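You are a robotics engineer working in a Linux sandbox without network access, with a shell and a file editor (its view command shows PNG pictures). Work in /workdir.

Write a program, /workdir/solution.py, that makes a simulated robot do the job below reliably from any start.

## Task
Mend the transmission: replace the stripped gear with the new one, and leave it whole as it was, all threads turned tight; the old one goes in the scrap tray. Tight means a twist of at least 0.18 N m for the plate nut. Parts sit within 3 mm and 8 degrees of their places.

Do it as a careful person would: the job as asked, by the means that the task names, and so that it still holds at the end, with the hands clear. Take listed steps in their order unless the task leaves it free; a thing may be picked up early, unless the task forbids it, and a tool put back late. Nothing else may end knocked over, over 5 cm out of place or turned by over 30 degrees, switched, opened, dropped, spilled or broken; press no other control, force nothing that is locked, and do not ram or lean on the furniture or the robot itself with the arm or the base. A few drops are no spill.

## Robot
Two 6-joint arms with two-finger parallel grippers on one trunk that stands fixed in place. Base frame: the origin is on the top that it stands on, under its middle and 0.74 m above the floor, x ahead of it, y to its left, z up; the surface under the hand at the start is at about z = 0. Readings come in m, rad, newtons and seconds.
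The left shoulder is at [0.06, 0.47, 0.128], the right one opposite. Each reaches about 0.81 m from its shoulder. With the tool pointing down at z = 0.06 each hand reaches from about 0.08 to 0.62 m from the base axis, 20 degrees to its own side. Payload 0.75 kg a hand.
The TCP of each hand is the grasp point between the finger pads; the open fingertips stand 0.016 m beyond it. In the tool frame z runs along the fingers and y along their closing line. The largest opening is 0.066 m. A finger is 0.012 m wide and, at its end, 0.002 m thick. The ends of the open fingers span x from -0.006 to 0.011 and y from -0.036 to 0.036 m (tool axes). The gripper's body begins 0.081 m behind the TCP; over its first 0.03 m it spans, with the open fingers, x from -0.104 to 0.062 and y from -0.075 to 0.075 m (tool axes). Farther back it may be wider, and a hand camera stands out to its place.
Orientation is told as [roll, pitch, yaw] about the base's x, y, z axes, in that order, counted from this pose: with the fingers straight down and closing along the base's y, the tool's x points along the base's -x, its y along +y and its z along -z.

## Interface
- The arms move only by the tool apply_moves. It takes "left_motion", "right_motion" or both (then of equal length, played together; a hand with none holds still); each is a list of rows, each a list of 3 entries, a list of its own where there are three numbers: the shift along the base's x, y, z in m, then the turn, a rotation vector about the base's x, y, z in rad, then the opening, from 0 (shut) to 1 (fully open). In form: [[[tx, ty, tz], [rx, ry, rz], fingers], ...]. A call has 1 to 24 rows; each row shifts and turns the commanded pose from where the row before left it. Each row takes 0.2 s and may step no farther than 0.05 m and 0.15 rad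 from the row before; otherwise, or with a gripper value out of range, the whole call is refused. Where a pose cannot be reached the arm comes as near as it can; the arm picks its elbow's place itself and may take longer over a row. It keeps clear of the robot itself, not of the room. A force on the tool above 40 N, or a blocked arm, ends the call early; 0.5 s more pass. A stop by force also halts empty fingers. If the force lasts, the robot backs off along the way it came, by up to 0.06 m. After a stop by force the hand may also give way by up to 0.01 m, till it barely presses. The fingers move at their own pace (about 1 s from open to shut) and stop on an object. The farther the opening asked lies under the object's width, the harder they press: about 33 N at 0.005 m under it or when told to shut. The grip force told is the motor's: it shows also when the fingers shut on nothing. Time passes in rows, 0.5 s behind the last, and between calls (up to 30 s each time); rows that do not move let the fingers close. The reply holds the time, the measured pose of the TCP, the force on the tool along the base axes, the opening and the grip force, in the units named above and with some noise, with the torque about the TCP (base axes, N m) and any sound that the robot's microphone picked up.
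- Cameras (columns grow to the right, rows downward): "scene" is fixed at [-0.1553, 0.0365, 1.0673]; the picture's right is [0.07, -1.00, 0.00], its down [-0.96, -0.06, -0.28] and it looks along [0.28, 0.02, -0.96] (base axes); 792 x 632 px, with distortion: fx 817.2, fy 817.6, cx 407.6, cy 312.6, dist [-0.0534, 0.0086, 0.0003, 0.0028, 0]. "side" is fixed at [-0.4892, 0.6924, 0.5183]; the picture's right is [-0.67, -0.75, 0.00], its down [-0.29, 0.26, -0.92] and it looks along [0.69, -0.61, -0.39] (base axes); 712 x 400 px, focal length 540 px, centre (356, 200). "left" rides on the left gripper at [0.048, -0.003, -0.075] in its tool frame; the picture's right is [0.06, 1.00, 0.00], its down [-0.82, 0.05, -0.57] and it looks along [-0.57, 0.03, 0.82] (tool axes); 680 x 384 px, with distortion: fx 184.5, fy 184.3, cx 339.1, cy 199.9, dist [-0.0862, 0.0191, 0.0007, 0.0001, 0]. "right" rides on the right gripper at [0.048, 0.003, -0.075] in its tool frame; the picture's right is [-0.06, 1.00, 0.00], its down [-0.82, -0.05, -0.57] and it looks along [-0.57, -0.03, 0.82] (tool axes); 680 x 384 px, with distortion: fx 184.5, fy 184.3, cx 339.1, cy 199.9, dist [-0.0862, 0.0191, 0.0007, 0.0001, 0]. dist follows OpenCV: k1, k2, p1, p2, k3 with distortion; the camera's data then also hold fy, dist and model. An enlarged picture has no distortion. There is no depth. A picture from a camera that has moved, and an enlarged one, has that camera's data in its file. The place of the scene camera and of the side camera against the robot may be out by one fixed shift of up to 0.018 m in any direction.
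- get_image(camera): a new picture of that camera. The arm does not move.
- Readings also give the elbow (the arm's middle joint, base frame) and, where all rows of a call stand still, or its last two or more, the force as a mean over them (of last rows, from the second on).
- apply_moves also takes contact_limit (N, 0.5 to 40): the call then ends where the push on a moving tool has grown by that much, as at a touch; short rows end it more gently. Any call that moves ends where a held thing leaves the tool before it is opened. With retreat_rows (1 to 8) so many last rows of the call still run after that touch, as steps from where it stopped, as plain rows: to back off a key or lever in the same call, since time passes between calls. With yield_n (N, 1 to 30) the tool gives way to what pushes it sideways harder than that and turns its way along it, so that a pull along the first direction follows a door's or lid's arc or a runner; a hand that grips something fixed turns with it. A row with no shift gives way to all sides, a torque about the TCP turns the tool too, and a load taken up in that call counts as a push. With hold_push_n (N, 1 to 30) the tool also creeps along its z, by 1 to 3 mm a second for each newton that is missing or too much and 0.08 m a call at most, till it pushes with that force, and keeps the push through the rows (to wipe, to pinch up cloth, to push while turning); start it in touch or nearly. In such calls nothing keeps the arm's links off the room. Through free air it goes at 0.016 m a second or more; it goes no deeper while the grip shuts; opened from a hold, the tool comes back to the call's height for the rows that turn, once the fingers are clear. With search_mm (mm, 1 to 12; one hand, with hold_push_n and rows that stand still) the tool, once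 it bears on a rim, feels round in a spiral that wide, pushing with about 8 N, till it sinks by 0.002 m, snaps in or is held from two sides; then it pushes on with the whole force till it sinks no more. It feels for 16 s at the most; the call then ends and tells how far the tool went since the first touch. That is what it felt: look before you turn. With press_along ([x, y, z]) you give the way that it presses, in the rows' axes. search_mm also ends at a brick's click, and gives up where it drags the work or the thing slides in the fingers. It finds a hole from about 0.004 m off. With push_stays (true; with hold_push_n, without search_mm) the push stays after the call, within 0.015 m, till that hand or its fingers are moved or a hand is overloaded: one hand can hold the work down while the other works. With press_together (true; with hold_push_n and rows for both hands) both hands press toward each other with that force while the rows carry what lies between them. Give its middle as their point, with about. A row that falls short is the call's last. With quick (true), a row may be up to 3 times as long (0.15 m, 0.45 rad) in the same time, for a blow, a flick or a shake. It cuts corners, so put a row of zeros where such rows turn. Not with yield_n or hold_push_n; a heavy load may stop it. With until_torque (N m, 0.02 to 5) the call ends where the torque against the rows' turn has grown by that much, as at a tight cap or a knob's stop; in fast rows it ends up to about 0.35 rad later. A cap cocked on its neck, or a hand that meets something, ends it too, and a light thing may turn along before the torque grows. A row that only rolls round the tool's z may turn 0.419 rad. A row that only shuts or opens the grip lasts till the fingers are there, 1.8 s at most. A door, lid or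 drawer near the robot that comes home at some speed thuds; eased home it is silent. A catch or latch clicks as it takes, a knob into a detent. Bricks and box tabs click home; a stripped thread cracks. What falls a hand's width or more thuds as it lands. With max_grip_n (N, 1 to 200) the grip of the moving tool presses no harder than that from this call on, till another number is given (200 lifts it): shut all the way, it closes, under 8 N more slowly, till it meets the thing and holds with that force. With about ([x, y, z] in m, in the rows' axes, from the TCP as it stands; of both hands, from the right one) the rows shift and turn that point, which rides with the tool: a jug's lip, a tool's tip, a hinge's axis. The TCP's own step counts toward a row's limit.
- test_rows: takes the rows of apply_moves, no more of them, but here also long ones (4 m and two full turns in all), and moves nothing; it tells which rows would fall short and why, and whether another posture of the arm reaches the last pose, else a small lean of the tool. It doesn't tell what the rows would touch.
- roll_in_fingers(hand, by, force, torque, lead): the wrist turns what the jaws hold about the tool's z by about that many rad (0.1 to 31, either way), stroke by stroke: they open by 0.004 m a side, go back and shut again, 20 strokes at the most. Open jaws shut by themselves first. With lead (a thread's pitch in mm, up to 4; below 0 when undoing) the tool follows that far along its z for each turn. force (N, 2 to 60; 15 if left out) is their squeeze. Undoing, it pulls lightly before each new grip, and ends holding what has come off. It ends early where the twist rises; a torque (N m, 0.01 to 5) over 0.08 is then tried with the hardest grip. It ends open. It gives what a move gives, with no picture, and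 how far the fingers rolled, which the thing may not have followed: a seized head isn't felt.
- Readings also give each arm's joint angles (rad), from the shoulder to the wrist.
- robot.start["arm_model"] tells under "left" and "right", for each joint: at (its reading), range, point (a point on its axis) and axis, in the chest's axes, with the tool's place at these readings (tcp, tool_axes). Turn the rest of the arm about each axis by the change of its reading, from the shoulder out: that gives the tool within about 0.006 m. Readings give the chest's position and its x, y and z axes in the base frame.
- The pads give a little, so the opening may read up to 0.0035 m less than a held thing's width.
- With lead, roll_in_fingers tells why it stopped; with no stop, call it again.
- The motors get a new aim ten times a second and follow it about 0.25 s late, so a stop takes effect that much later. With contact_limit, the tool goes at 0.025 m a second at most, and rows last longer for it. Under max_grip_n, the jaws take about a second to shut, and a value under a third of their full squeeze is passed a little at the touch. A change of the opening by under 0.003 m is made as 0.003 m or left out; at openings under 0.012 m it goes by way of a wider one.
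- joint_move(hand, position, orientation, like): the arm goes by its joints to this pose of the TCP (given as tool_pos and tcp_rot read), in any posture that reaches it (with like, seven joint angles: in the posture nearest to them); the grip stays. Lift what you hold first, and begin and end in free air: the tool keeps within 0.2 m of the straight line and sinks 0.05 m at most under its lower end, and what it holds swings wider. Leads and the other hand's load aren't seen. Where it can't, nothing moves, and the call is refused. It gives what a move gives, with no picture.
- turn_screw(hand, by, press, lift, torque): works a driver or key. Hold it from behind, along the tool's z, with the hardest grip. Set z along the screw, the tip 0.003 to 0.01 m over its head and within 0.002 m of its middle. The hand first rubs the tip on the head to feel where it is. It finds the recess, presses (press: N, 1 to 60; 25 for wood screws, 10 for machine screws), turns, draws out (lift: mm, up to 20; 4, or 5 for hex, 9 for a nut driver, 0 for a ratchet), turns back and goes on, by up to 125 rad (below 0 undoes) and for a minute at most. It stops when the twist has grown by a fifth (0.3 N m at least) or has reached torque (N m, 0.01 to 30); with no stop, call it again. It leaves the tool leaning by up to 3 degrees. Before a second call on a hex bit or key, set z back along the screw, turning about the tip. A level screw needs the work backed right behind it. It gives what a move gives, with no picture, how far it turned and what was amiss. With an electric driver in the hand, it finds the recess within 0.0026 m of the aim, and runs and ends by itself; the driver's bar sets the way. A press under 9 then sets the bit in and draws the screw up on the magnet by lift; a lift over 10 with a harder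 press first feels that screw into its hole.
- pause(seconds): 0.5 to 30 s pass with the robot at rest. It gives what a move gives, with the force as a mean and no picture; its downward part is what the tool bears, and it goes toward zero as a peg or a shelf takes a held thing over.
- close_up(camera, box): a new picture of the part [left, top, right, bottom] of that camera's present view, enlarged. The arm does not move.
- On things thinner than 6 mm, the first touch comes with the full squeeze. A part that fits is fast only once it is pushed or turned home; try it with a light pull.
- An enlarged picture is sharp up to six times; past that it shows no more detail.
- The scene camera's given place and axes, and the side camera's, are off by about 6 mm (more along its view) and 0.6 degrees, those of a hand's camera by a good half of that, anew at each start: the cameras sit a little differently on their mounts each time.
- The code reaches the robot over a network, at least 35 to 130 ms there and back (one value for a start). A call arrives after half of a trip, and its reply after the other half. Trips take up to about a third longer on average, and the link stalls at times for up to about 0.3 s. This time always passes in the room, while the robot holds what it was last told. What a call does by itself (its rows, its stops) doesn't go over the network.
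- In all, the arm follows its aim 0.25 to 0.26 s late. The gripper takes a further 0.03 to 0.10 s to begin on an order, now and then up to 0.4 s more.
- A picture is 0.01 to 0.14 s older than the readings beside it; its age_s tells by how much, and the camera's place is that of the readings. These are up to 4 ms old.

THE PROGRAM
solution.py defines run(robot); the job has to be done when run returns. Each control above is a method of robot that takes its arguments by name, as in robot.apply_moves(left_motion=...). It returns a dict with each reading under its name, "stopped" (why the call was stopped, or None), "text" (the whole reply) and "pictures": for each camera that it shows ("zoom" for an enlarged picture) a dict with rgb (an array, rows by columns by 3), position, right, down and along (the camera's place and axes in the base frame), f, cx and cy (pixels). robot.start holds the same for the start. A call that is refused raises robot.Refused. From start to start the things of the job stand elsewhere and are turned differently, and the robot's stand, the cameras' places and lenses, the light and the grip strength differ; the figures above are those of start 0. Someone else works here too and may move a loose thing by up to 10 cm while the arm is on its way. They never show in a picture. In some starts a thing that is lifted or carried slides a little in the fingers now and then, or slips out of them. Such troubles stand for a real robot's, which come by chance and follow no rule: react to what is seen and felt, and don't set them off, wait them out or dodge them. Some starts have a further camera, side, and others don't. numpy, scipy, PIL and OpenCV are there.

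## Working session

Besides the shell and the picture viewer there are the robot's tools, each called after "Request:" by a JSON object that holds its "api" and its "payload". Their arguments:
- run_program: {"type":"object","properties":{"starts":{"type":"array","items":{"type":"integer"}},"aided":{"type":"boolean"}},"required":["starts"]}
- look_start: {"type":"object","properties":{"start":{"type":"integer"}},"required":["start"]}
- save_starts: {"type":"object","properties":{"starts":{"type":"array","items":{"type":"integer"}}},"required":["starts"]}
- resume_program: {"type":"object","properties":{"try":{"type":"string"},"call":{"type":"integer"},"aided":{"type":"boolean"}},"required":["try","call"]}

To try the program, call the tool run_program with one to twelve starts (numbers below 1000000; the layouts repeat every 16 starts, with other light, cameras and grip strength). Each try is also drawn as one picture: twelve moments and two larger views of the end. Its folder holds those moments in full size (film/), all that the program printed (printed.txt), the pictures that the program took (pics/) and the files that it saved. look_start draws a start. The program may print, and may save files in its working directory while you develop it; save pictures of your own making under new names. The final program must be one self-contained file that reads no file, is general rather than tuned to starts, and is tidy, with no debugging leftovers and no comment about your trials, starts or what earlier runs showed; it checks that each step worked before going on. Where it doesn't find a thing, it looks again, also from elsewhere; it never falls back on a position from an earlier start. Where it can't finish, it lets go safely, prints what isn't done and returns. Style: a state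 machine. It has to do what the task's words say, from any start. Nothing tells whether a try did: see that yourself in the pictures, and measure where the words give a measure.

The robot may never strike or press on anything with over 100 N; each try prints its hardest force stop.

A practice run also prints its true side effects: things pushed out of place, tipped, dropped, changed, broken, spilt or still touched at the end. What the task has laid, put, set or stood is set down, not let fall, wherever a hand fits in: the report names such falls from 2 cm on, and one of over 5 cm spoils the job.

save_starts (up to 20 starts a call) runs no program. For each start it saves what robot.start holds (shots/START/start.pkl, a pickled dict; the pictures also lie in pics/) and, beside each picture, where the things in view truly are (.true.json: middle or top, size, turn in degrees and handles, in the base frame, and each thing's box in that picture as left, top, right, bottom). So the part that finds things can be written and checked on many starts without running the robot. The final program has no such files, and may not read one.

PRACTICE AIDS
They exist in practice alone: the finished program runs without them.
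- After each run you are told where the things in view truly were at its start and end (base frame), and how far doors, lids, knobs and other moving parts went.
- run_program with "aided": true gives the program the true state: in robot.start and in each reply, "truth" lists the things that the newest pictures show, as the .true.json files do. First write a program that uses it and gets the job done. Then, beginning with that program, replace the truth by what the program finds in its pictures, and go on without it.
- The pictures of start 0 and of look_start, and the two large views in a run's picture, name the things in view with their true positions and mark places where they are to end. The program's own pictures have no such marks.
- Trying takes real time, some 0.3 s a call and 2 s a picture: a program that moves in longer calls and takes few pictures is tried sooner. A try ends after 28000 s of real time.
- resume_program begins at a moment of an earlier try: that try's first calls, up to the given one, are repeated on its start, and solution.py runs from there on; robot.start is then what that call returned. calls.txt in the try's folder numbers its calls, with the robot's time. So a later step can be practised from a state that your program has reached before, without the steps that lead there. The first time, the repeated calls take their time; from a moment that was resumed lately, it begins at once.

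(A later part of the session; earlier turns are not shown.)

View /workdir/pics/m0.png

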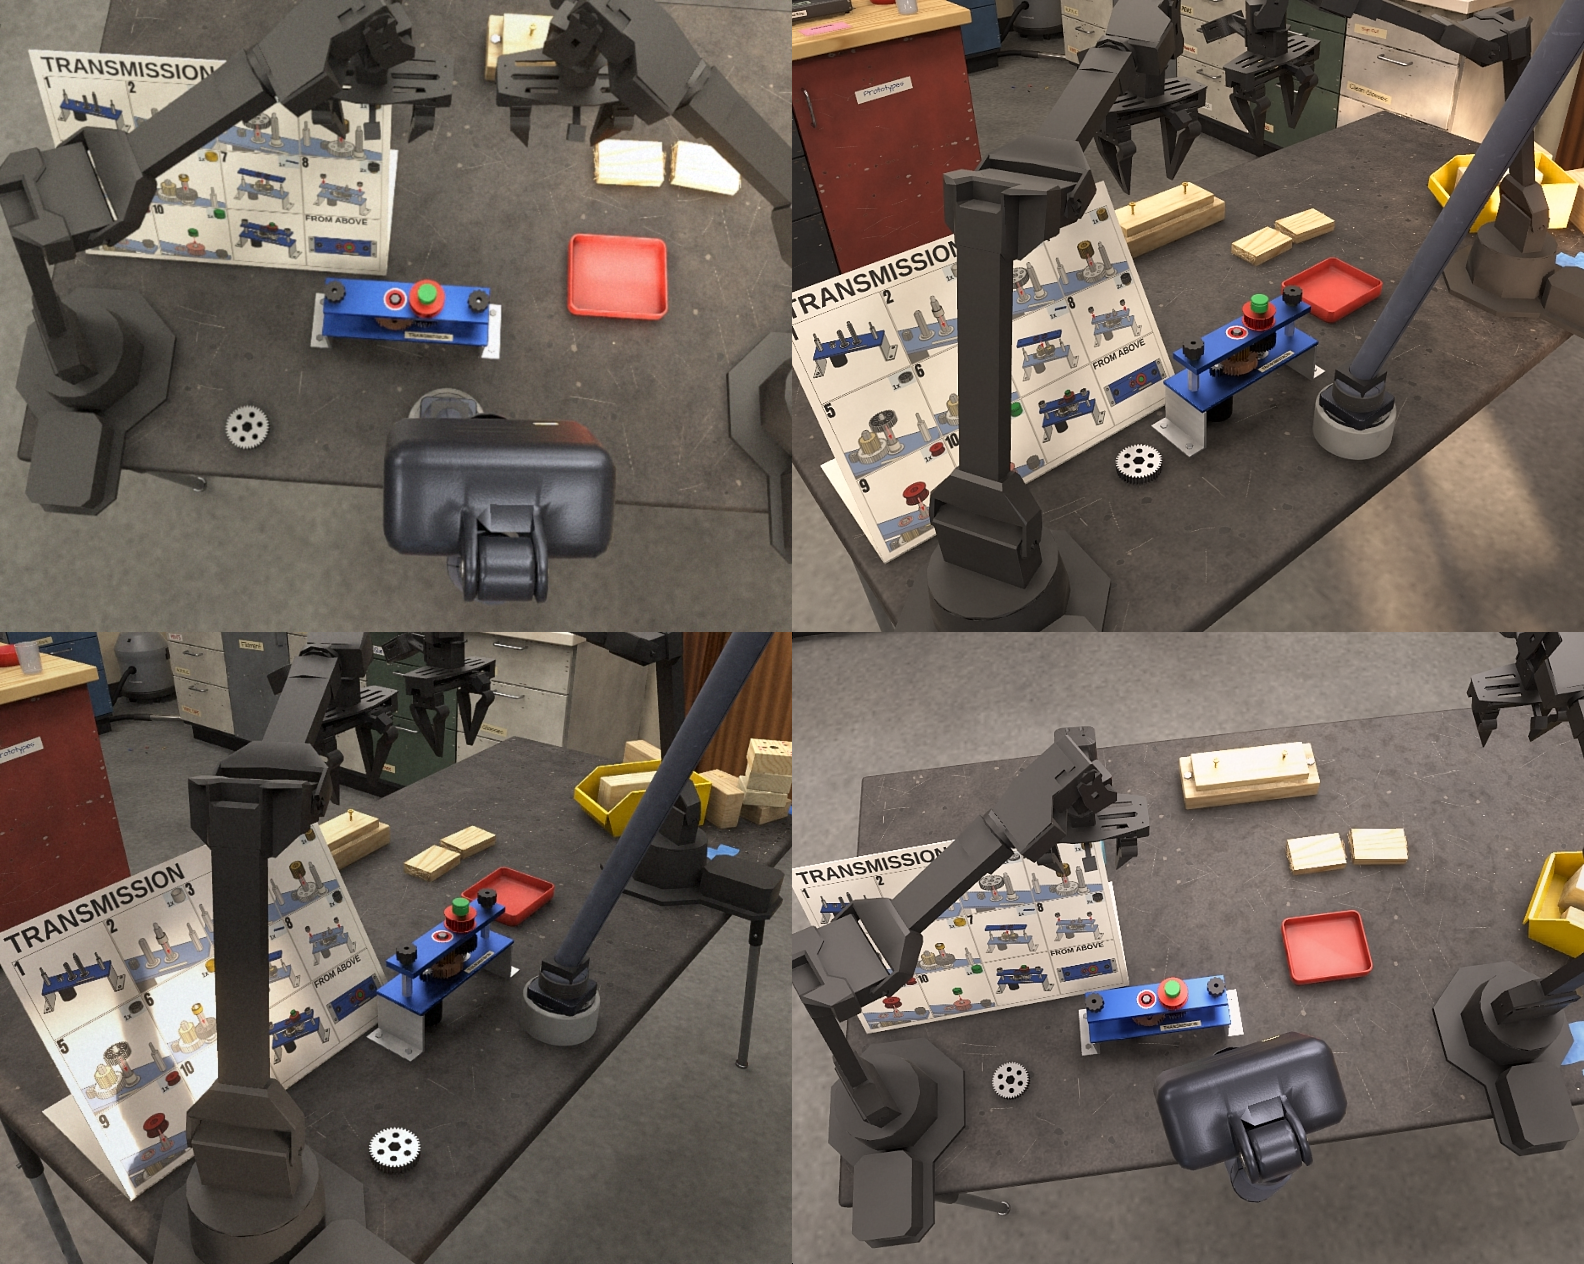

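View /workdir/pics/m1.png

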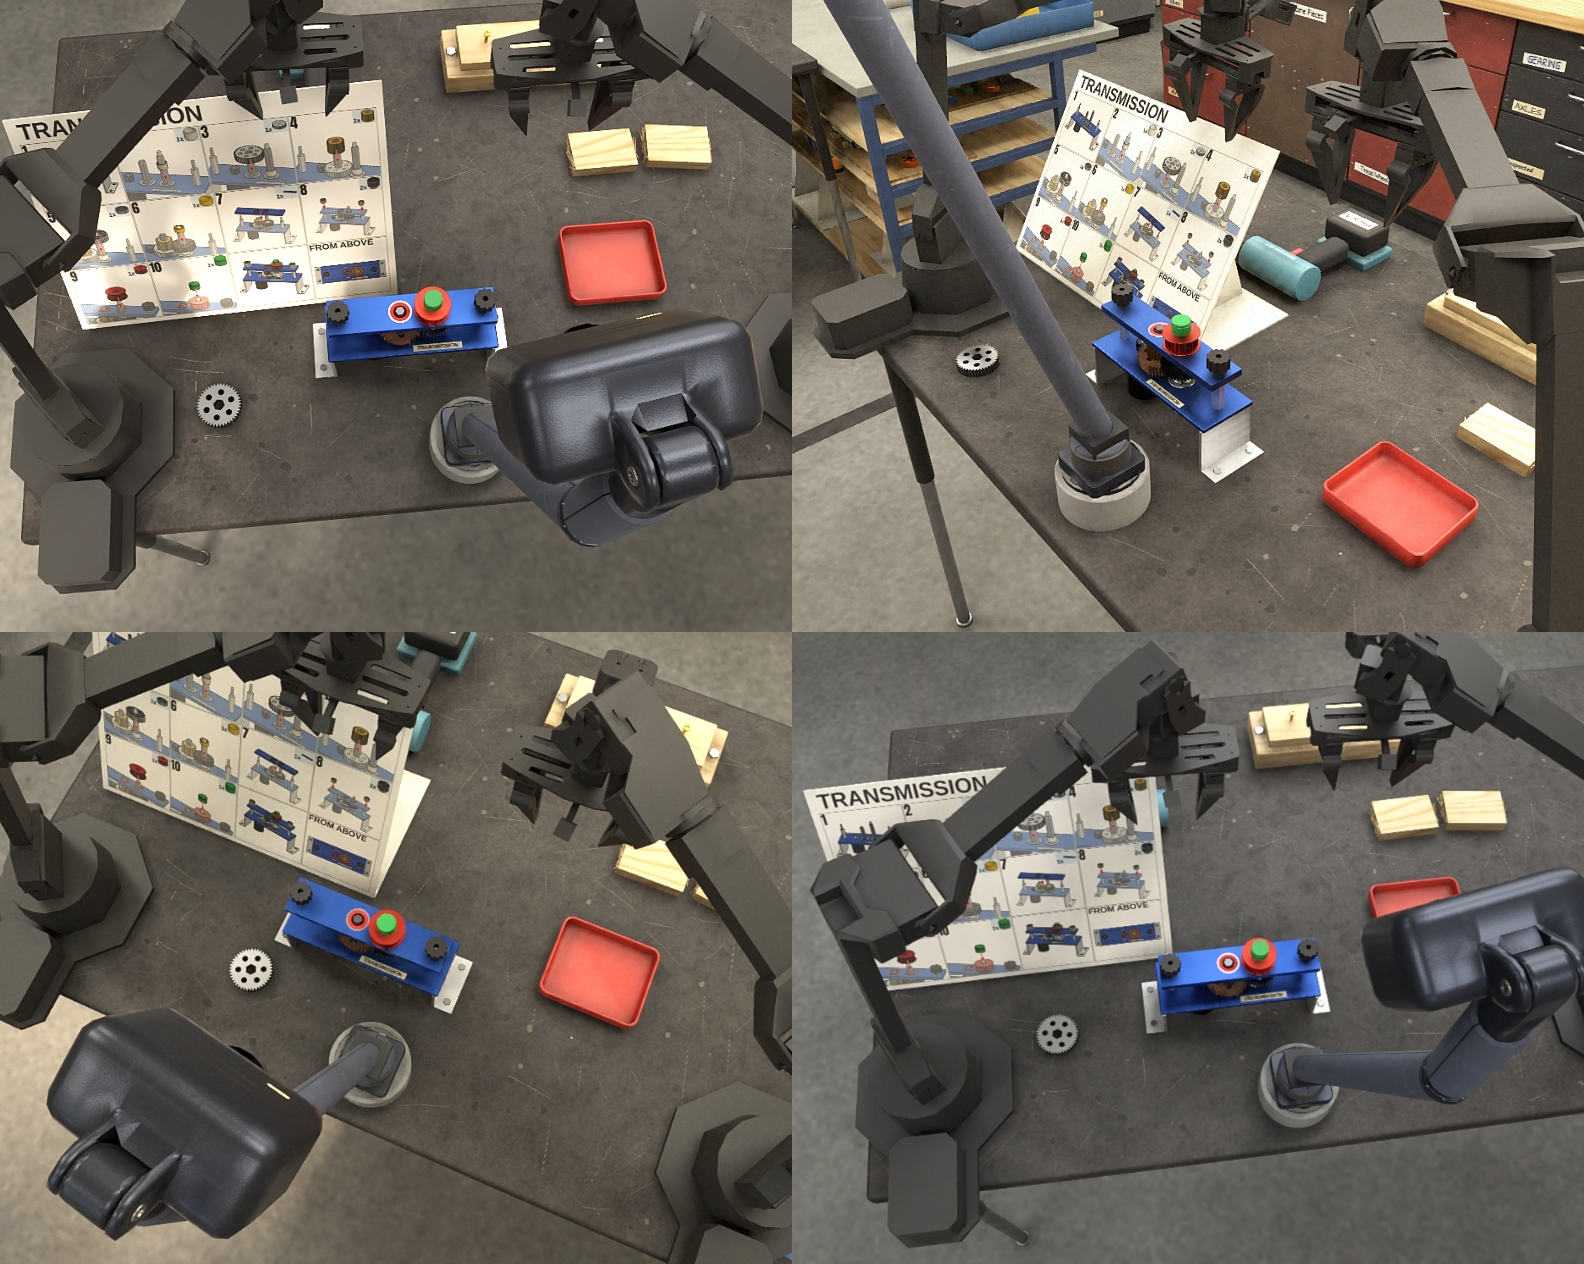

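View /workdir/pics/m2.png

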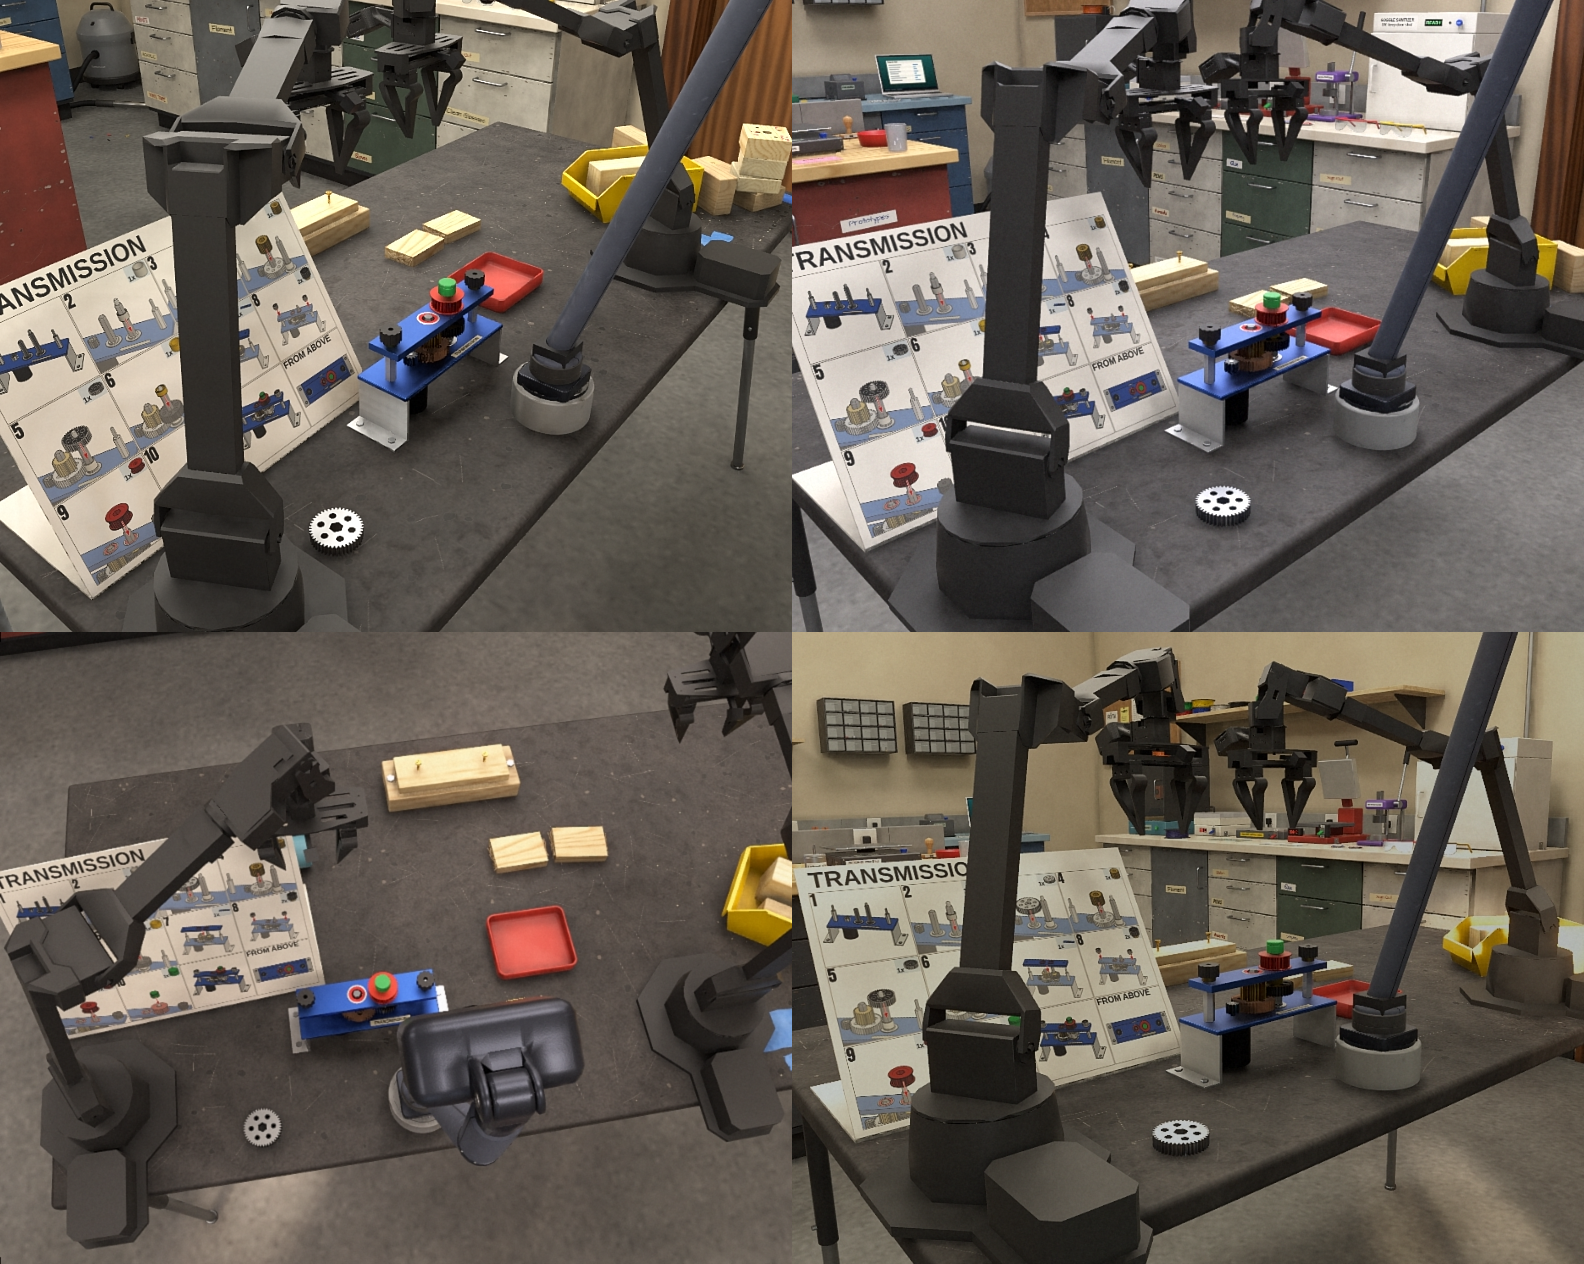

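View /workdir/pics/m3.png

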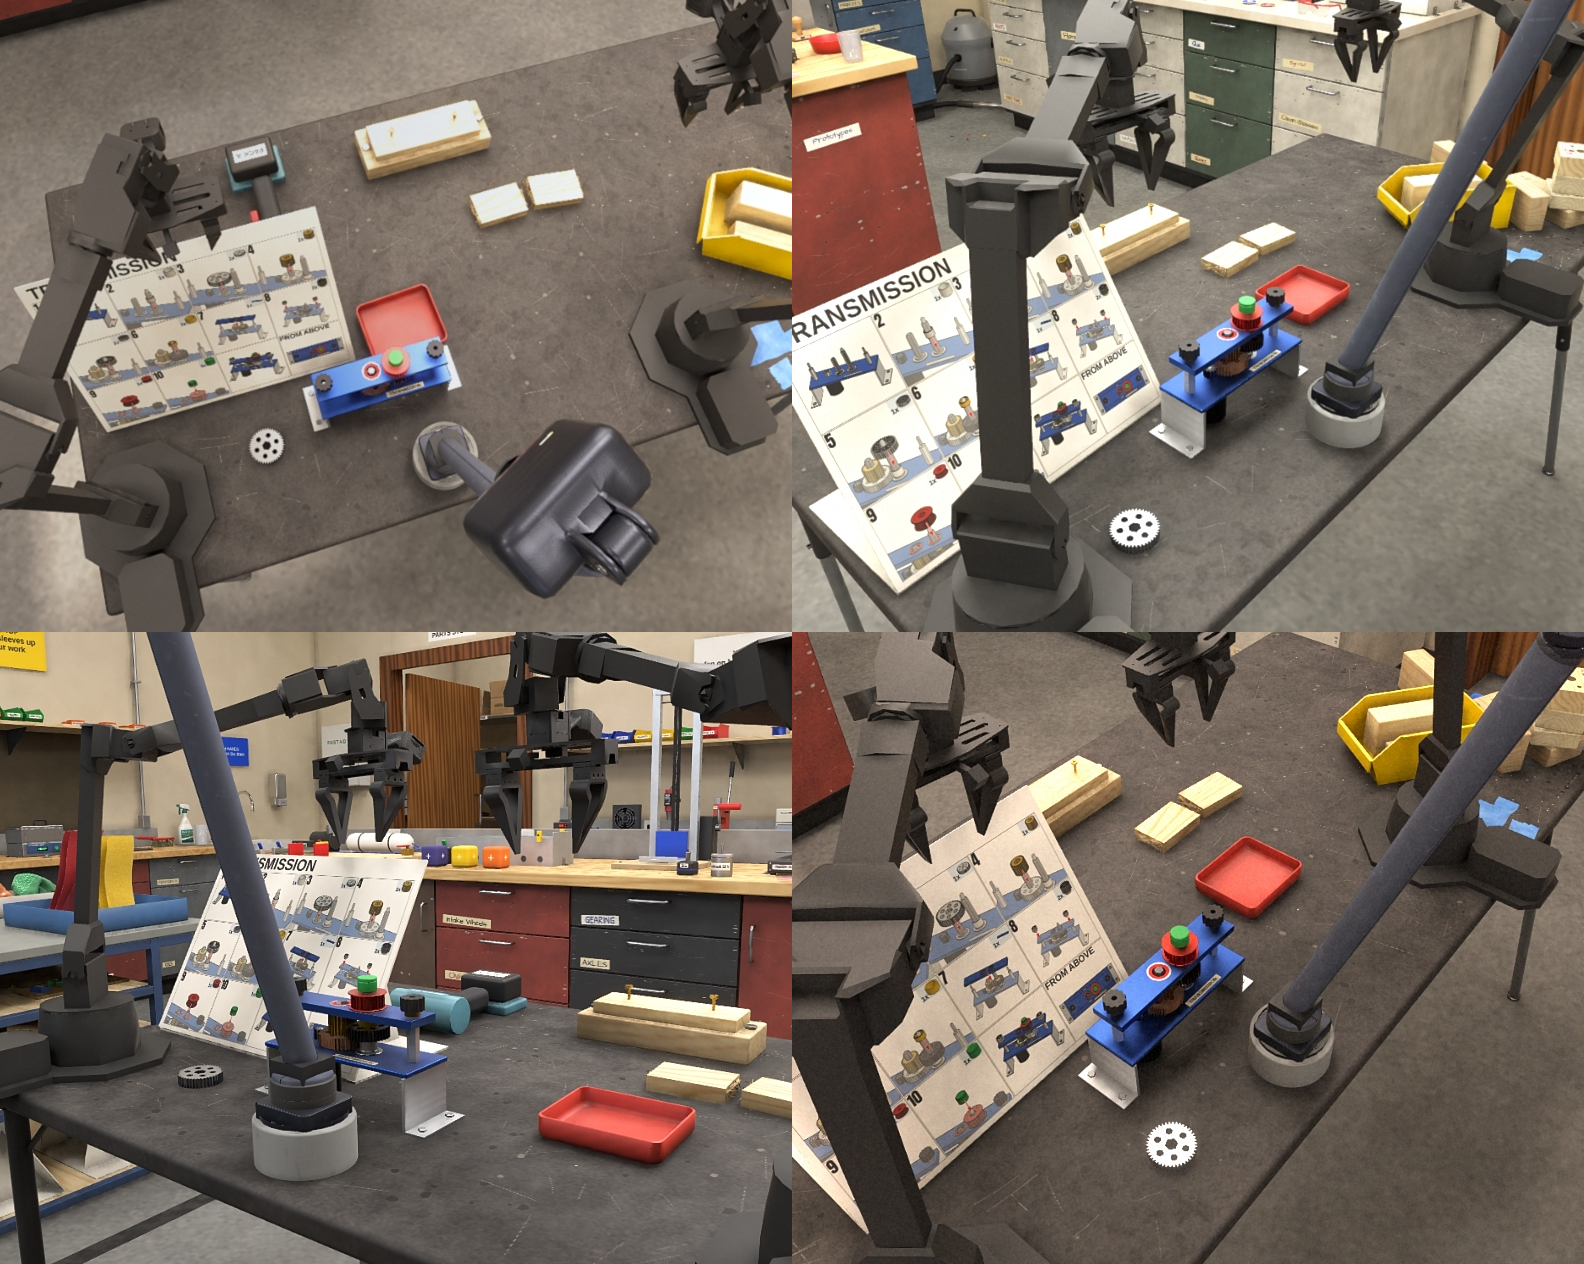

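```bash
cd /workdir; cat > solution.py <<'E'
import numpy as np, pickle
from PIL import Image
def proj(c,p):
    d=np.array(p)-c['position']
    return c['cx']+c['f']*(d@c['right'])/(d@c['along']), c['cy']+c['f']*(d@c['down'])/(d@c['along'])
def run(robot):
    print(robot.start.get('truth'))
    print([a for a in dir(robot) if not a.startswith('__')])
    for cam in ('scene','side'):
        c=robot.start['pictures'][cam]
        for p,h in (((0.14,0.06,0.09),0.13),((0.14,0.055,0.1),0.06),((0.28,0.3,0.13),0.22)):
            u,v=proj(c,p)
            r=h*c['f']/np.linalg.norm(np.array(p)-c['position'])
            H,W=c['rgb'].shape[:2]
            o=robot.close_up(camera=cam,box=[int(max(0,u-r)),int(max(0,v-r*.8)),int(min(W,u+r)),int(min(H,v+r*.8))])
            z=o['pictures']['zoom']
            print({k:(v if k!='rgb' else v.shape) for k,v in z.items()})
    print(o['text'])
    print(list(o))
E
```

```text
(no output)
```

Request:
{"api": "run_program", "payload": {"starts": [4,11], "aided": true}}

```text
start 4: the program ran to its end; ended at 1 s after 6 calls; force stops 0; side effects: none; picture: runs/002_start4/film.png
truly, at the start (base frame, m): new gear middle [0.075, 0.309, 0.006], turned 80.0 degrees; brass pinion middle [0.14, 0.074, 0.094], turned -90.0 degrees; output gear middle [0.14, 0.036, 0.09], turned -90.0 degrees; bearing plate middle [0.14, 0.06, 0.112], turned -90.0 degrees; output pulley middle [0.14, 0.036, 0.126], turned -90.0 degrees; plate nut middle [0.14, 0.146, 0.127], turned -90.0 degrees; plate nut middle [0.14, -0.026, 0.127], turned -90.0 degrees; shaft keeper middle [0.14, 0.036, 0.144], turned -90.0 degrees; stripped gear middle [0.14, 0.074, 0.076], turned -90.0 degrees; scrap tray top [0.225, -0.22, 0.004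], turned -90.0 degrees; leaflet middle [0.298, 0.283, 0.133], turned -88.0 degrees; scrap tray middle [0.225, -0.22, 0.013], turned -90.0 degrees; cordless driver middle [0.533, 0.187, 0.028], turned 90.0 degrees; pine blank middle [0.4, -0.24, 0.01], turned 91.0 degrees; wood screw middle [0.57, -0.09, 0.076], turned to 0.0 degrees (shut 0.0, open 3240.0); drill battery pack middle [0.61, 0.165, 0.039], turned 90.0 degrees
truly, at the end (base frame, m): new gear middle [0.075, 0.309, 0.006], turned 80.0 degrees; brass pinion middle [0.14, 0.074, 0.094], turned -90.0 degrees; output gear middle [0.14, 0.036, 0.09], turned -90.0 degrees; bearing plate middle [0.14, 0.06, 0.112], turned -90.0 degrees; output pulley middle [0.14, 0.036, 0.126], turned -90.0 degrees; plate nut middle [0.14, 0.146, 0.127], turned -90.0 degrees; plate nut middle [0.14, -0.026, 0.127], turned -90.0 degrees; shaft keeper middle [0.14, 0.036, 0.144], turned -90.0 degrees; stripped gear middle [0.14, 0.074, 0.076], turned -90.0 degrees; scrap tray top [0.225, -0.22, 0.004], turned -90.0 degrees; leaflet middle [0.298, 0.283, 0.133], turned -88.0 degrees; scrap tray middle [0.225, -0.22, 0.013], turned -90.0 degrees; cordless driver middle [0.533, 0.187, 0.028], turned 90.0 degrees; pine blank middle [0.4, -0.24, 0.01], turned 91.0 degrees; wood screw middle [0.57, -0.09, 0.076], turned to 0.0 degrees (shut 0.0, open 3240.0); drill battery pack middle [0.61, 0.165, 0.039], turned 90.0 degrees
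truly, parts that move: wood screw turns from 0 (shut) to 3240 (open) degrees: 0 at the start, 0 to 0 on the way, 0 at the end
 'foot_top_z': [0.0, 0.265]}, {'name': 'scrap tray', 'centre': [0.225, -0.22, 0.013], 'size': [0.13, 0.11, 0.025], 'yaw': -90.0, 'tilt': 0, 'foot_top_z': [0.0, 0.025]}, {'name': 'cordless driver', 'centre': [0.533, 0.187, 0.028], 'size': [0.145, 0.223, 0.056], 'yaw': 90.0, 'tilt': 0, 'foot_top_z': [0.0, 0.056]}, {'name': 'pine blank', 'centre': [0.4, -0.24, 0.01], 'size': [0.09, 0.06, 0.019], 'yaw': 91.0, 'tilt': 0, 'foot_top_z': [0.0, 0.019]}, {'name': 'wood screw', 'centre': [0.57, -0.09, 0.076], 'moves': 'turns', 'axis': [0.0, 0.0, -1.0], 'pivot': [0.57, -0.09, 0.07], 'now': 0.0, 'shut_open': [0.0, 3240.0]}, {'name': 'drill battery pack', 'centre': [0.61, 0.165, 0.039], 'size': [0.085, 0.062, 0.04], 'yaw': 90.0, 'tilt': 0, 'foot_top_z': [0.019, 0.059]}]
['Refused', '_answer', '_n', 'start']
{'position': array([-0.2032,  0.1073,  1.0293]), 'right': array([-0.1001, -0.995 ,  0.    ]), 'down': array([-0.9272,  0.0933, -0.3628]), 'along': array([ 0.3609, -0.0363, -0.9319]), 'f': 3034.5, 'cx': 359.5, 'cy': 262.5, 'age_s': 0.127, 'rgb': (632, 792, 3)}
{'position': array([-0.2032,  0.1073,  1.0293]), 'right': array([-0.1001, -0.995 ,  0.    ]), 'down': array([-0.9272,  0.0933, -0.3628]), 'along': array([ 0.3609, -0.0363, -0.9319]), 'f': 6534.4, 'cx': 284.9, 'cy': 228.9, 'age_s': 0.109, 'rgb': (632, 792, 3)}
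{'position': array([-0.2032,  0.1073,  1.0293]), 'right': array([-0.1001, -0.995 ,  0.    ]), 'down': array([-0.9272,  0.0933, -0.3628]), 'along': array([ 0.3609, -0.0363, -0.9319]), 'f': 1832.6, 'cx': 842.8, 'cy': 510.5, 'age_s': 0.126, 'rgb': (632, 792, 3)}
{'position': array([-0.3059,  0.8142,  0.4278]), 'right': array([-0.8476, -0.5306,  0.    ]), 'down': array([-0.1146,  0.1831, -0.9764]), 'along': array([ 0.5181, -0.8276, -0.2161]), 'f': 1801.6, 'cx': 313.4, 'cy': -72.1, 'age_s': 0.116, 'rgb': (400, 712, 3)}
{'position': array([-0.3059,  0.8142,  0.4278]), 'right': array([-0.8476, -0.5306,  0.    ]), 'down': array([-0.1146,  0.1831, -0.9764]), 'along': array([ 0.5181, -0.8276, -0.2161]), 'f': 3925.0, 'cx': 256.0, 'cy': -342.9, 'age_s': 0.122, 'rgb': (400, 712, 3)}
{'position': array([-0.3059,  0.8142,  0.4278]), 'right': array([-0.8476, -0.5306,  0.    ]), 'down': array([-0.1146,  0.1831, -0.9764]), 'along': array([ 0.5181, -0.8276, -0.2161]), 'f': 968.3, 'cx': 627.3, 'cy': 47.6, 'age_s': 0.095, 'rgb': (400, 712, 3)}
1.76 times; it has an f, cx and cy of its own
['stopped', 'text', '1.76 times; it has an f, cx and cy of its own', 'truth', 'pictures']

start 11: the program ran to its end; ended at 1 s after 6 calls; force stops 0; side effects: none; picture: runs/002_start11/film.png
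truly, at the start (base frame, m): lower sleeve middle [0.14, 0.036, 0.077], turned -90.0 degrees; new gear middle [0.006, 0.294, 0.006], turned -174.0 degrees; brass pinion middle [0.14, 0.074, 0.094], turned -90.0 degrees; output gear middle [0.14, 0.036, 0.09], turned -90.0 degrees; gear spacer middle [0.14, 0.036, 0.102], turned -90.0 degrees; bearing plate middle [0.14, 0.06, 0.112], turned -90.0 degrees; output pulley middle [0.14, 0.036, 0.126], turned -90.0 degrees; plate nut middle [0.14, 0.146, 0.127], turned -90.0 degrees; plate nut middle [0.14, -0.026, 0.127], turned -90.0 degrees; shaft keeper middle [0.14, 0.036, 0.144], turned -90.0 degrees; stripped gear middle [0.14, 0.074, 0.076], turned -90.0 degrees; scrap tray top [0.225, -0.22, 0.004], turned -90.0 degrees; leaflet middle [0.309, 0.335, 0.133], turned -90.0 degrees; scrap tray middle [0.225, -0.22, 0.013], turned -90.0 degrees; pine blank middle [0.4, -0.24, 0.01], turned 91.0 degrees; cordless driver trigger middle [0.496, 0.187, 0.028], slid to -0.0 (shut 0.0, open 0.007)
truly, at the end (base frame, m): lower sleeve middle [0.14, 0.036, 0.077], turned -90.0 degrees; new gear middle [0.006, 0.294, 0.006], turned -174.0 degrees; brass pinion middle [0.14, 0.074, 0.094], turned -90.0 degrees; output gear middle [0.14, 0.036, 0.09], turned -90.0 degrees; gear spacer middle [0.14, 0.036, 0.102], turned -90.0 degrees; bearing plate middle [0.14, 0.06, 0.112], turned -90.0 degrees; output pulley middle [0.14, 0.036, 0.126], turned -90.0 degrees; plate nut middle [0.14, 0.146, 0.127], turned -90.0 degrees; plate nut middle [0.14, -0.026, 0.127], turned -90.0 degrees; shaft keeper middle [0.14, 0.036, 0.144], turned -90.0 degrees; stripped gear middle [0.14, 0.074, 0.076], turned -90.0 degrees; scrap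 tray top [0.225, -0.22, 0.004], turned -90.0 degrees; leaflet middle [0.309, 0.335, 0.133], turned -90.0 degrees; scrap tray middle [0.225, -0.22, 0.013], turned -90.0 degrees; pine blank middle [0.4, -0.24, 0.01], turned 91.0 degrees; cordless driver trigger middle [0.496, 0.187, 0.028], slid to -0.0 (shut 0.0, open 0.007)
truly, parts that move: cordless driver trigger slides from 0 (shut) to 7 (open) mm: -0 at the start, -0 to -0 on the way, -0 at the end
3, 0.052, 0.013], 'yaw': -90.0, 'tilt': 0, 'foot_top_z': [0.07, 0.083]}, {'name': 'scrap tray', 'top': [0.225, -0.22, 0.004], 'size': [0.118, 0.098], 'yaw': -90.0}, {'name': 'leaflet', 'centre': [0.309, 0.335, 0.133], 'size': [0.42, 0.193, 0.265], 'yaw': -90.0, 'tilt': 0, 'foot_top_z': [0.0, 0.265]}, {'name': 'scrap tray', 'centre': [0.225, -0.22, 0.013], 'size': [0.13, 0.11, 0.025], 'yaw': -90.0, 'tilt': 0, 'foot_top_z': [0.0, 0.025]}, {'name': 'pine blank', 'centre': [0.4, -0.24, 0.01], 'size': [0.09, 0.06, 0.019], 'yaw': 91.0, 'tilt': 0, 'foot_top_z': [0.0, 0.019]}, {'name': 'cordless driver trigger', 'centre': [0.496, 0.187, 0.028], 'handles': [[0.496, 0.194, 0.028]], 'moves': 'slides', 'axis': [0.0, -1.0, 0.0], 'now': -0.0, 'shut_open': [0.0, 0.007]}]
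['Refused', '_answer', '_n', 'start']
{'position': array([-0.5563,  0.7231,  0.3484]), 'right': array([-0.6329, -0.7742,  0.    ]), 'down': array([-0.1489,  0.1217, -0.9813]), 'along': array([ 0.7598, -0.6211, -0.1923]), 'f': 3013.6, 'cx': 175.4, 'cy': 107.0, 'age_s': 0.044, 'rgb': (632, 792, 3)}
{'position': array([-0.5563,  0.7231,  0.3484]), 'right': array([-0.6329, -0.7742,  0.    ]), 'down': array([-0.1489,  0.1217, -0.9813]), 'along': array([ 0.7598, -0.6211, -0.1923]), 'f': 6554.4, 'cx': -104.4, 'cy': -70.7, 'age_s': 0.041, 'rgb': (632, 792, 3)}
{'position': array([-0.5563,  0.7231,  0.3484]), 'right': array([-0.6329, -0.7742,  0.    ]), 'down': array([-0.1489,  0.1217, -0.9813]), 'along': array([ 0.7598, -0.6211, -0.1923]), 'f': 1701.8, 'cx': 768.9, 'cy': 247.5, 'age_s': 0.038, 'rgb': (632, 792, 3)}
{'position': array([-0.3204, -0.4026,  0.8427]), 'right': array([ 0.6684, -0.7438,  0.    ]), 'down': array([-0.5344, -0.4802, -0.6956]), 'along': array([ 0.5174,  0.465 , -0.7184]), 'f': 1928.1, 'cx': 427.9, 'cy': 94.7, 'age_s': 0.037, 'rgb': (400, 712, 3)}
{'position': array([-0.3204, -0.4026,  0.8427]), 'right': array([ 0.6684, -0.7438,  0.    ]), 'down': array([-0.5344, -0.4802, -0.6956]), 'along': array([ 0.5174,  0.465 , -0.7184]), 'f': 4070.3, 'cx': 493.0, 'cy': -7.4, 'age_s': 0.014, 'rgb': (400, 712, 3)}
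{'position': array([-0.3204, -0.4026,  0.8427]), 'right': array([ 0.6684, -0.7438,  0.    ]), 'down': array([-0.5344, -0.4802, -0.6956]), 'along': array([ 0.5174,  0.465 , -0.7184]), 'f': 1324.1, 'cx': 497.0, 'cy': 388.0, 'age_s': 0.035, 'rgb': (400, 712, 3)}
2.41 times; it has an f, cx and cy of its own
['stopped', 'text', '2.41 times; it has an f, cx and cy of its own', 'truth', 'pictures']
```

```bash
cd /workdir; ls runs/002_start4 runs/002_start4/*; cat runs/002_start4/calls.txt; python3 - <<'E'
from PIL import Image
import glob
a=sorted(glob.glob('runs/002_start4/pics/*zoom*.png'));b=sorted(glob.glob('runs/002_start11/pics/*zoom*.png'))
W=Image.new('RGB',(792*2,632*2))
for i,f in enumerate([a[0],a[2],b[0],b[1]]): W.paste(Image.open(f),((i%2)*792,(i//2)*632))
W.save('pics/a.png')
E
```

```text
runs/002_start4/calls.txt
runs/002_start4/film.png
runs/002_start4/printed.txt
runs/002_start4/solution.py

runs/002_start4:
calls.txt
film
film.png
pics
printed.txt
solution.py

runs/002_start4/film:
00_0s.png
01_0s.png
02_0s.png
03_0s.png
04_0s.png
05_0s.png
06_1s.png
07_1s.png
08_1s.png
09_1s.png
10_1s.png
11_1s.png

runs/002_start4/pics:
000_left.json
000_left.png
000_right.json
000_right.png
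000_scene.json
000_scene.png
000_side.json
000_side.png
001_zoom.json
001_zoom.png
002_zoom.json
002_zoom.png
003_zoom.json
003_zoom.png
004_zoom.json
004_zoom.png
005_zoom.json
005_zoom.png
006_zoom.json
006_zoom.png
1 0.1 s close_up
2 0.3 s close_up
3 0.4 s close_up
4 0.6 s close_up
5 0.7 s close_up
6 0.8 s close_up
```

View /workdir/pics/a.png

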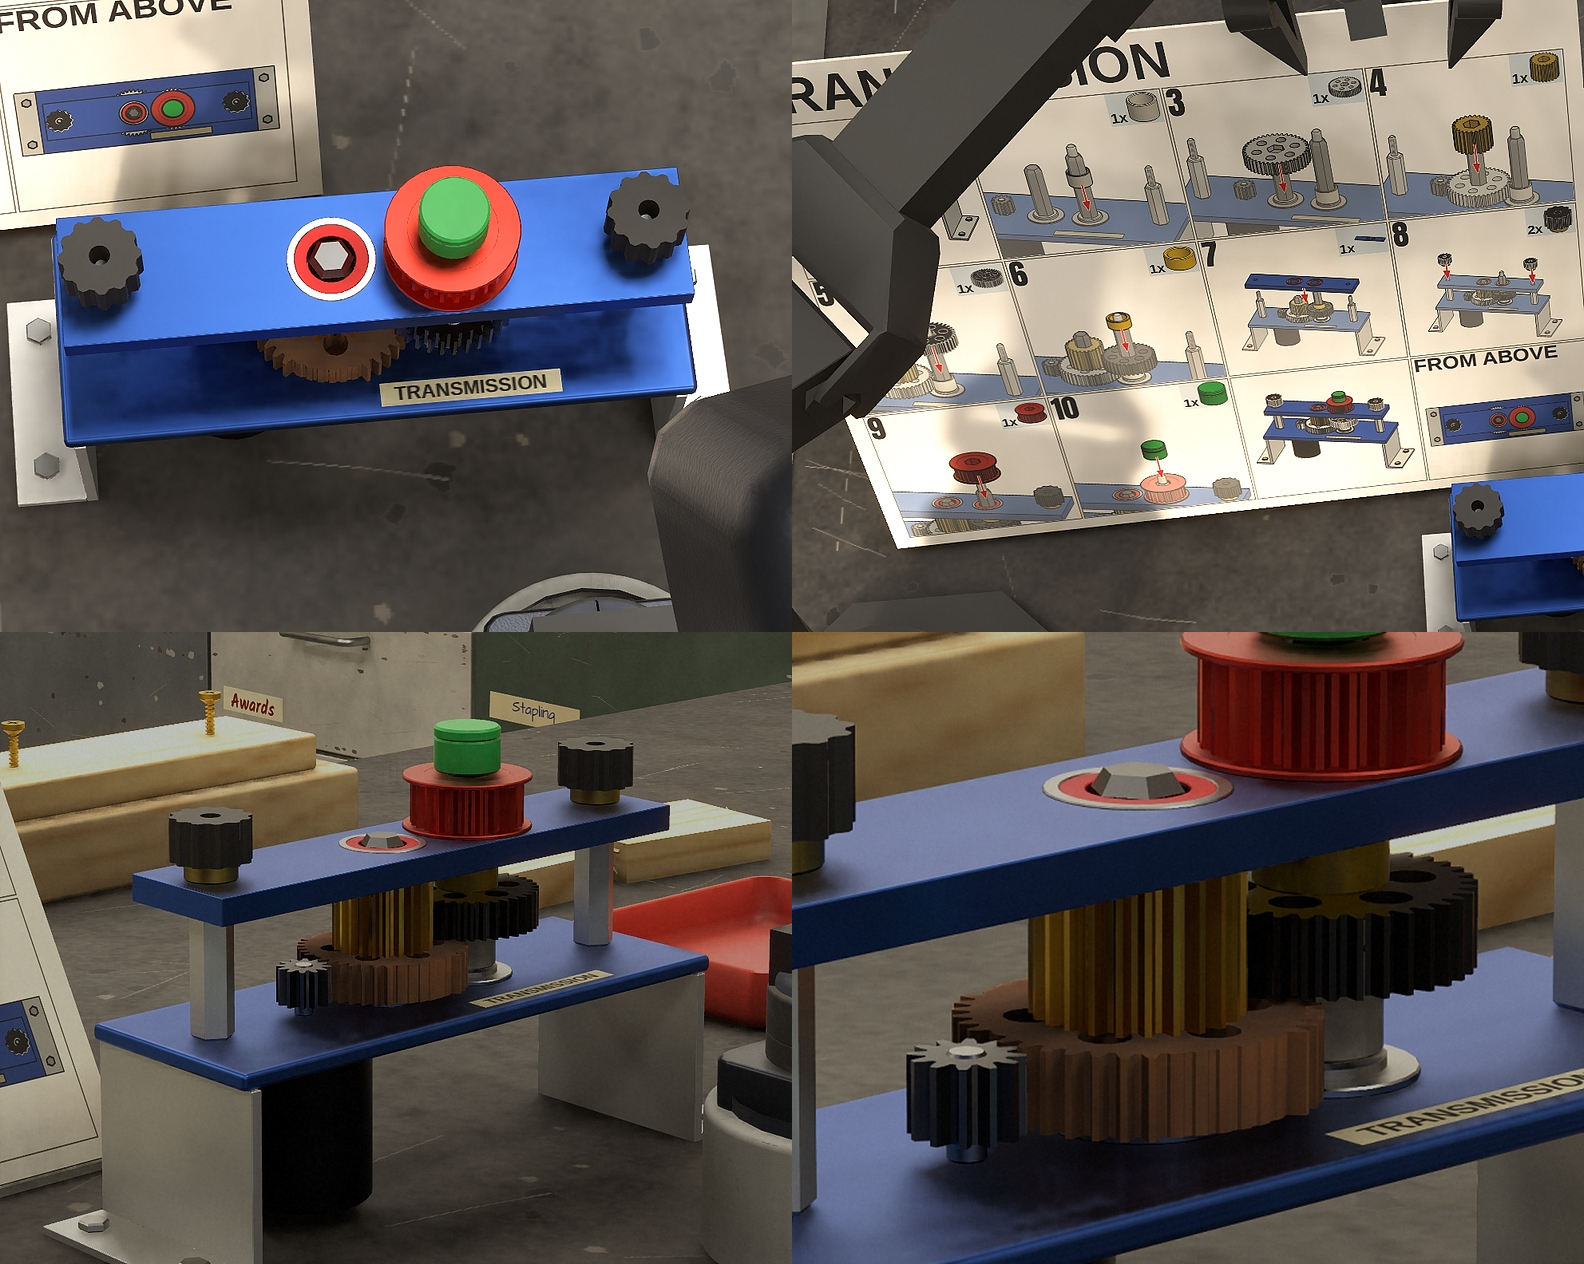

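```bash
cd /workdir; mkdir -p src; cat > src/exp_base.py <<'E'
import numpy as np, pickle, time, os
from scipy.spatial.transform import Rotation as Rot
R0=np.diag([-1.,1,-1])
def tool_R(rpy): return Rot.from_euler('xyz',rpy).as_matrix()@R0
def proj(c,p):
    d=np.array(p)-c['position']
    return c['cx']+c['f']*(d@c['right'])/(d@c['along']), c['cy']+c['f']*(d@c['down'])/(d@c['along'])
LOG=[]
class Arm:
    def __init__(s,robot,side):
        s.r=robot;s.side=side;s.o=robot.start
        s.p=np.array(s.o[side+'_tool_pos']);s.R=tool_R(s.o[side+'_tcp_rot']);s.g=1.0
    def rows(s,p,R,g,step=0.03,rstep=0.14,still=0):
        d=np.array(p)-s.p;w=Rot.from_matrix(R@s.R.T).as_rotvec()
        n=int(max(1,np.ceil(np.linalg.norm(d)/step),np.ceil(np.linalg.norm(w)/rstep)))
        return [[list(d/n),list(w/n),g]]*n+[[[0,0,0],[0,0,0],g]]*still
    def go(s,p=None,rpy=None,g=None,step=0.03,still=0,**k):
        p=s.p if p is None else np.array(p,float);R=s.R if rpy is None else tool_R(rpy);g=s.g if g is None else g
        rows=s.rows(p,R,g,step,still=still)
        while rows:
            t=time.time()
            o=s.r.apply_moves(**{s.side+'_motion':rows[:24]},**k);rows=rows[24:]
            s.note(o,'go',p,t)
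        s.p=p;s.R=R;s.g=g
        return o
    def note(s,o,tag,p=None,t=None):
        s.o=o;a=s.side
        print(tag,None if p is None else np.round(p,4),'t',o['time_s'],o[a+'_tool_pos'],o[a+'_tcp_rot'],'F',o[a+'_contact_force'],'M',o[a+'_moment'],'w',o[a+'_width'],o[a+'_finger_force'],o['stopped'],list(o.get('pictures',{})),'real %.1f'%(time.time()-t) if t else '')
def zoom(robot,cam,box):
    t=time.time();o=robot.close_up(camera=cam,box=box);print('zoom',cam,box,'%.1f'%(time.time()-t));return o
def szoom(robot,cam,p,h):
    c=robot.start['pictures'][cam]
    u,v=proj(c,p)
    r=h*c['f']/np.linalg.norm(np.array(p)-c['position'])
    H,W=c['rgb'].shape[:2]
    return zoom(robot,cam,[int(max(0,u-r)),int(max(0,v-r*H/W)),int(min(W,u+r)),int(min(H,v+r*H/W))])
E
cat src/exp_base.py - > solution.py <<'E'
def run(robot):
    print(os.getcwd())
    L=Arm(robot,'left');Rr=Arm(robot,'right')
    o=Rr.go([0.2,-0.25,0.3]);print(o['text'])
    for p in ([0.14,0.06,0.3],[0.14,0.036,0.22],[0.14,0.036,0.18]):
        L.go(p,[0,0,0]);L.go(still=3)
        t=time.time();o=robot.get_image(camera='left');print('img',time.time()-t)
    print(o['text'])
    zoom(robot,'left',[170,40,510,232])
    zoom(robot,'left',[280,100,393,164])
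    for i in range(6): L.go(L.p+[0.0005,0,0])
    for i in range(6): L.go(L.p+[0,0.0005,0])
    for i in range(6): L.go(L.p+[0,0,0.0005])
    for i in range(6): L.go(L.p+[0,0,-0.0005])
    L.go(g=0.0)
    zoom(robot,'left',[170,40,510,232])
    L.go(g=1.0)
    L.go([0.14,0.036,0.3])
    for p in ([0.067,0.325,0.02],[0.067,0.325,0.15],[0.225,-0.22,0.03]):
        print(robot.test_rows(left_motion=[[list(np.array(p)-L.p),[0,0,0],1]])['text'])
    for p in ([0.14,0.146,0.127],[0.14,0.146,0.2]):
        print(robot.test_rows(right_motion=[[list(np.array(p)-Rr.p),[0,0,0],1]])['text'])
    for p in ([0.25,0.4,0.18],[0.25,0.28,0.18],[0.25,0.17,0.18]):
        szoom(robot,'scene',p,0.08)
E
```

```text
(no output)
```

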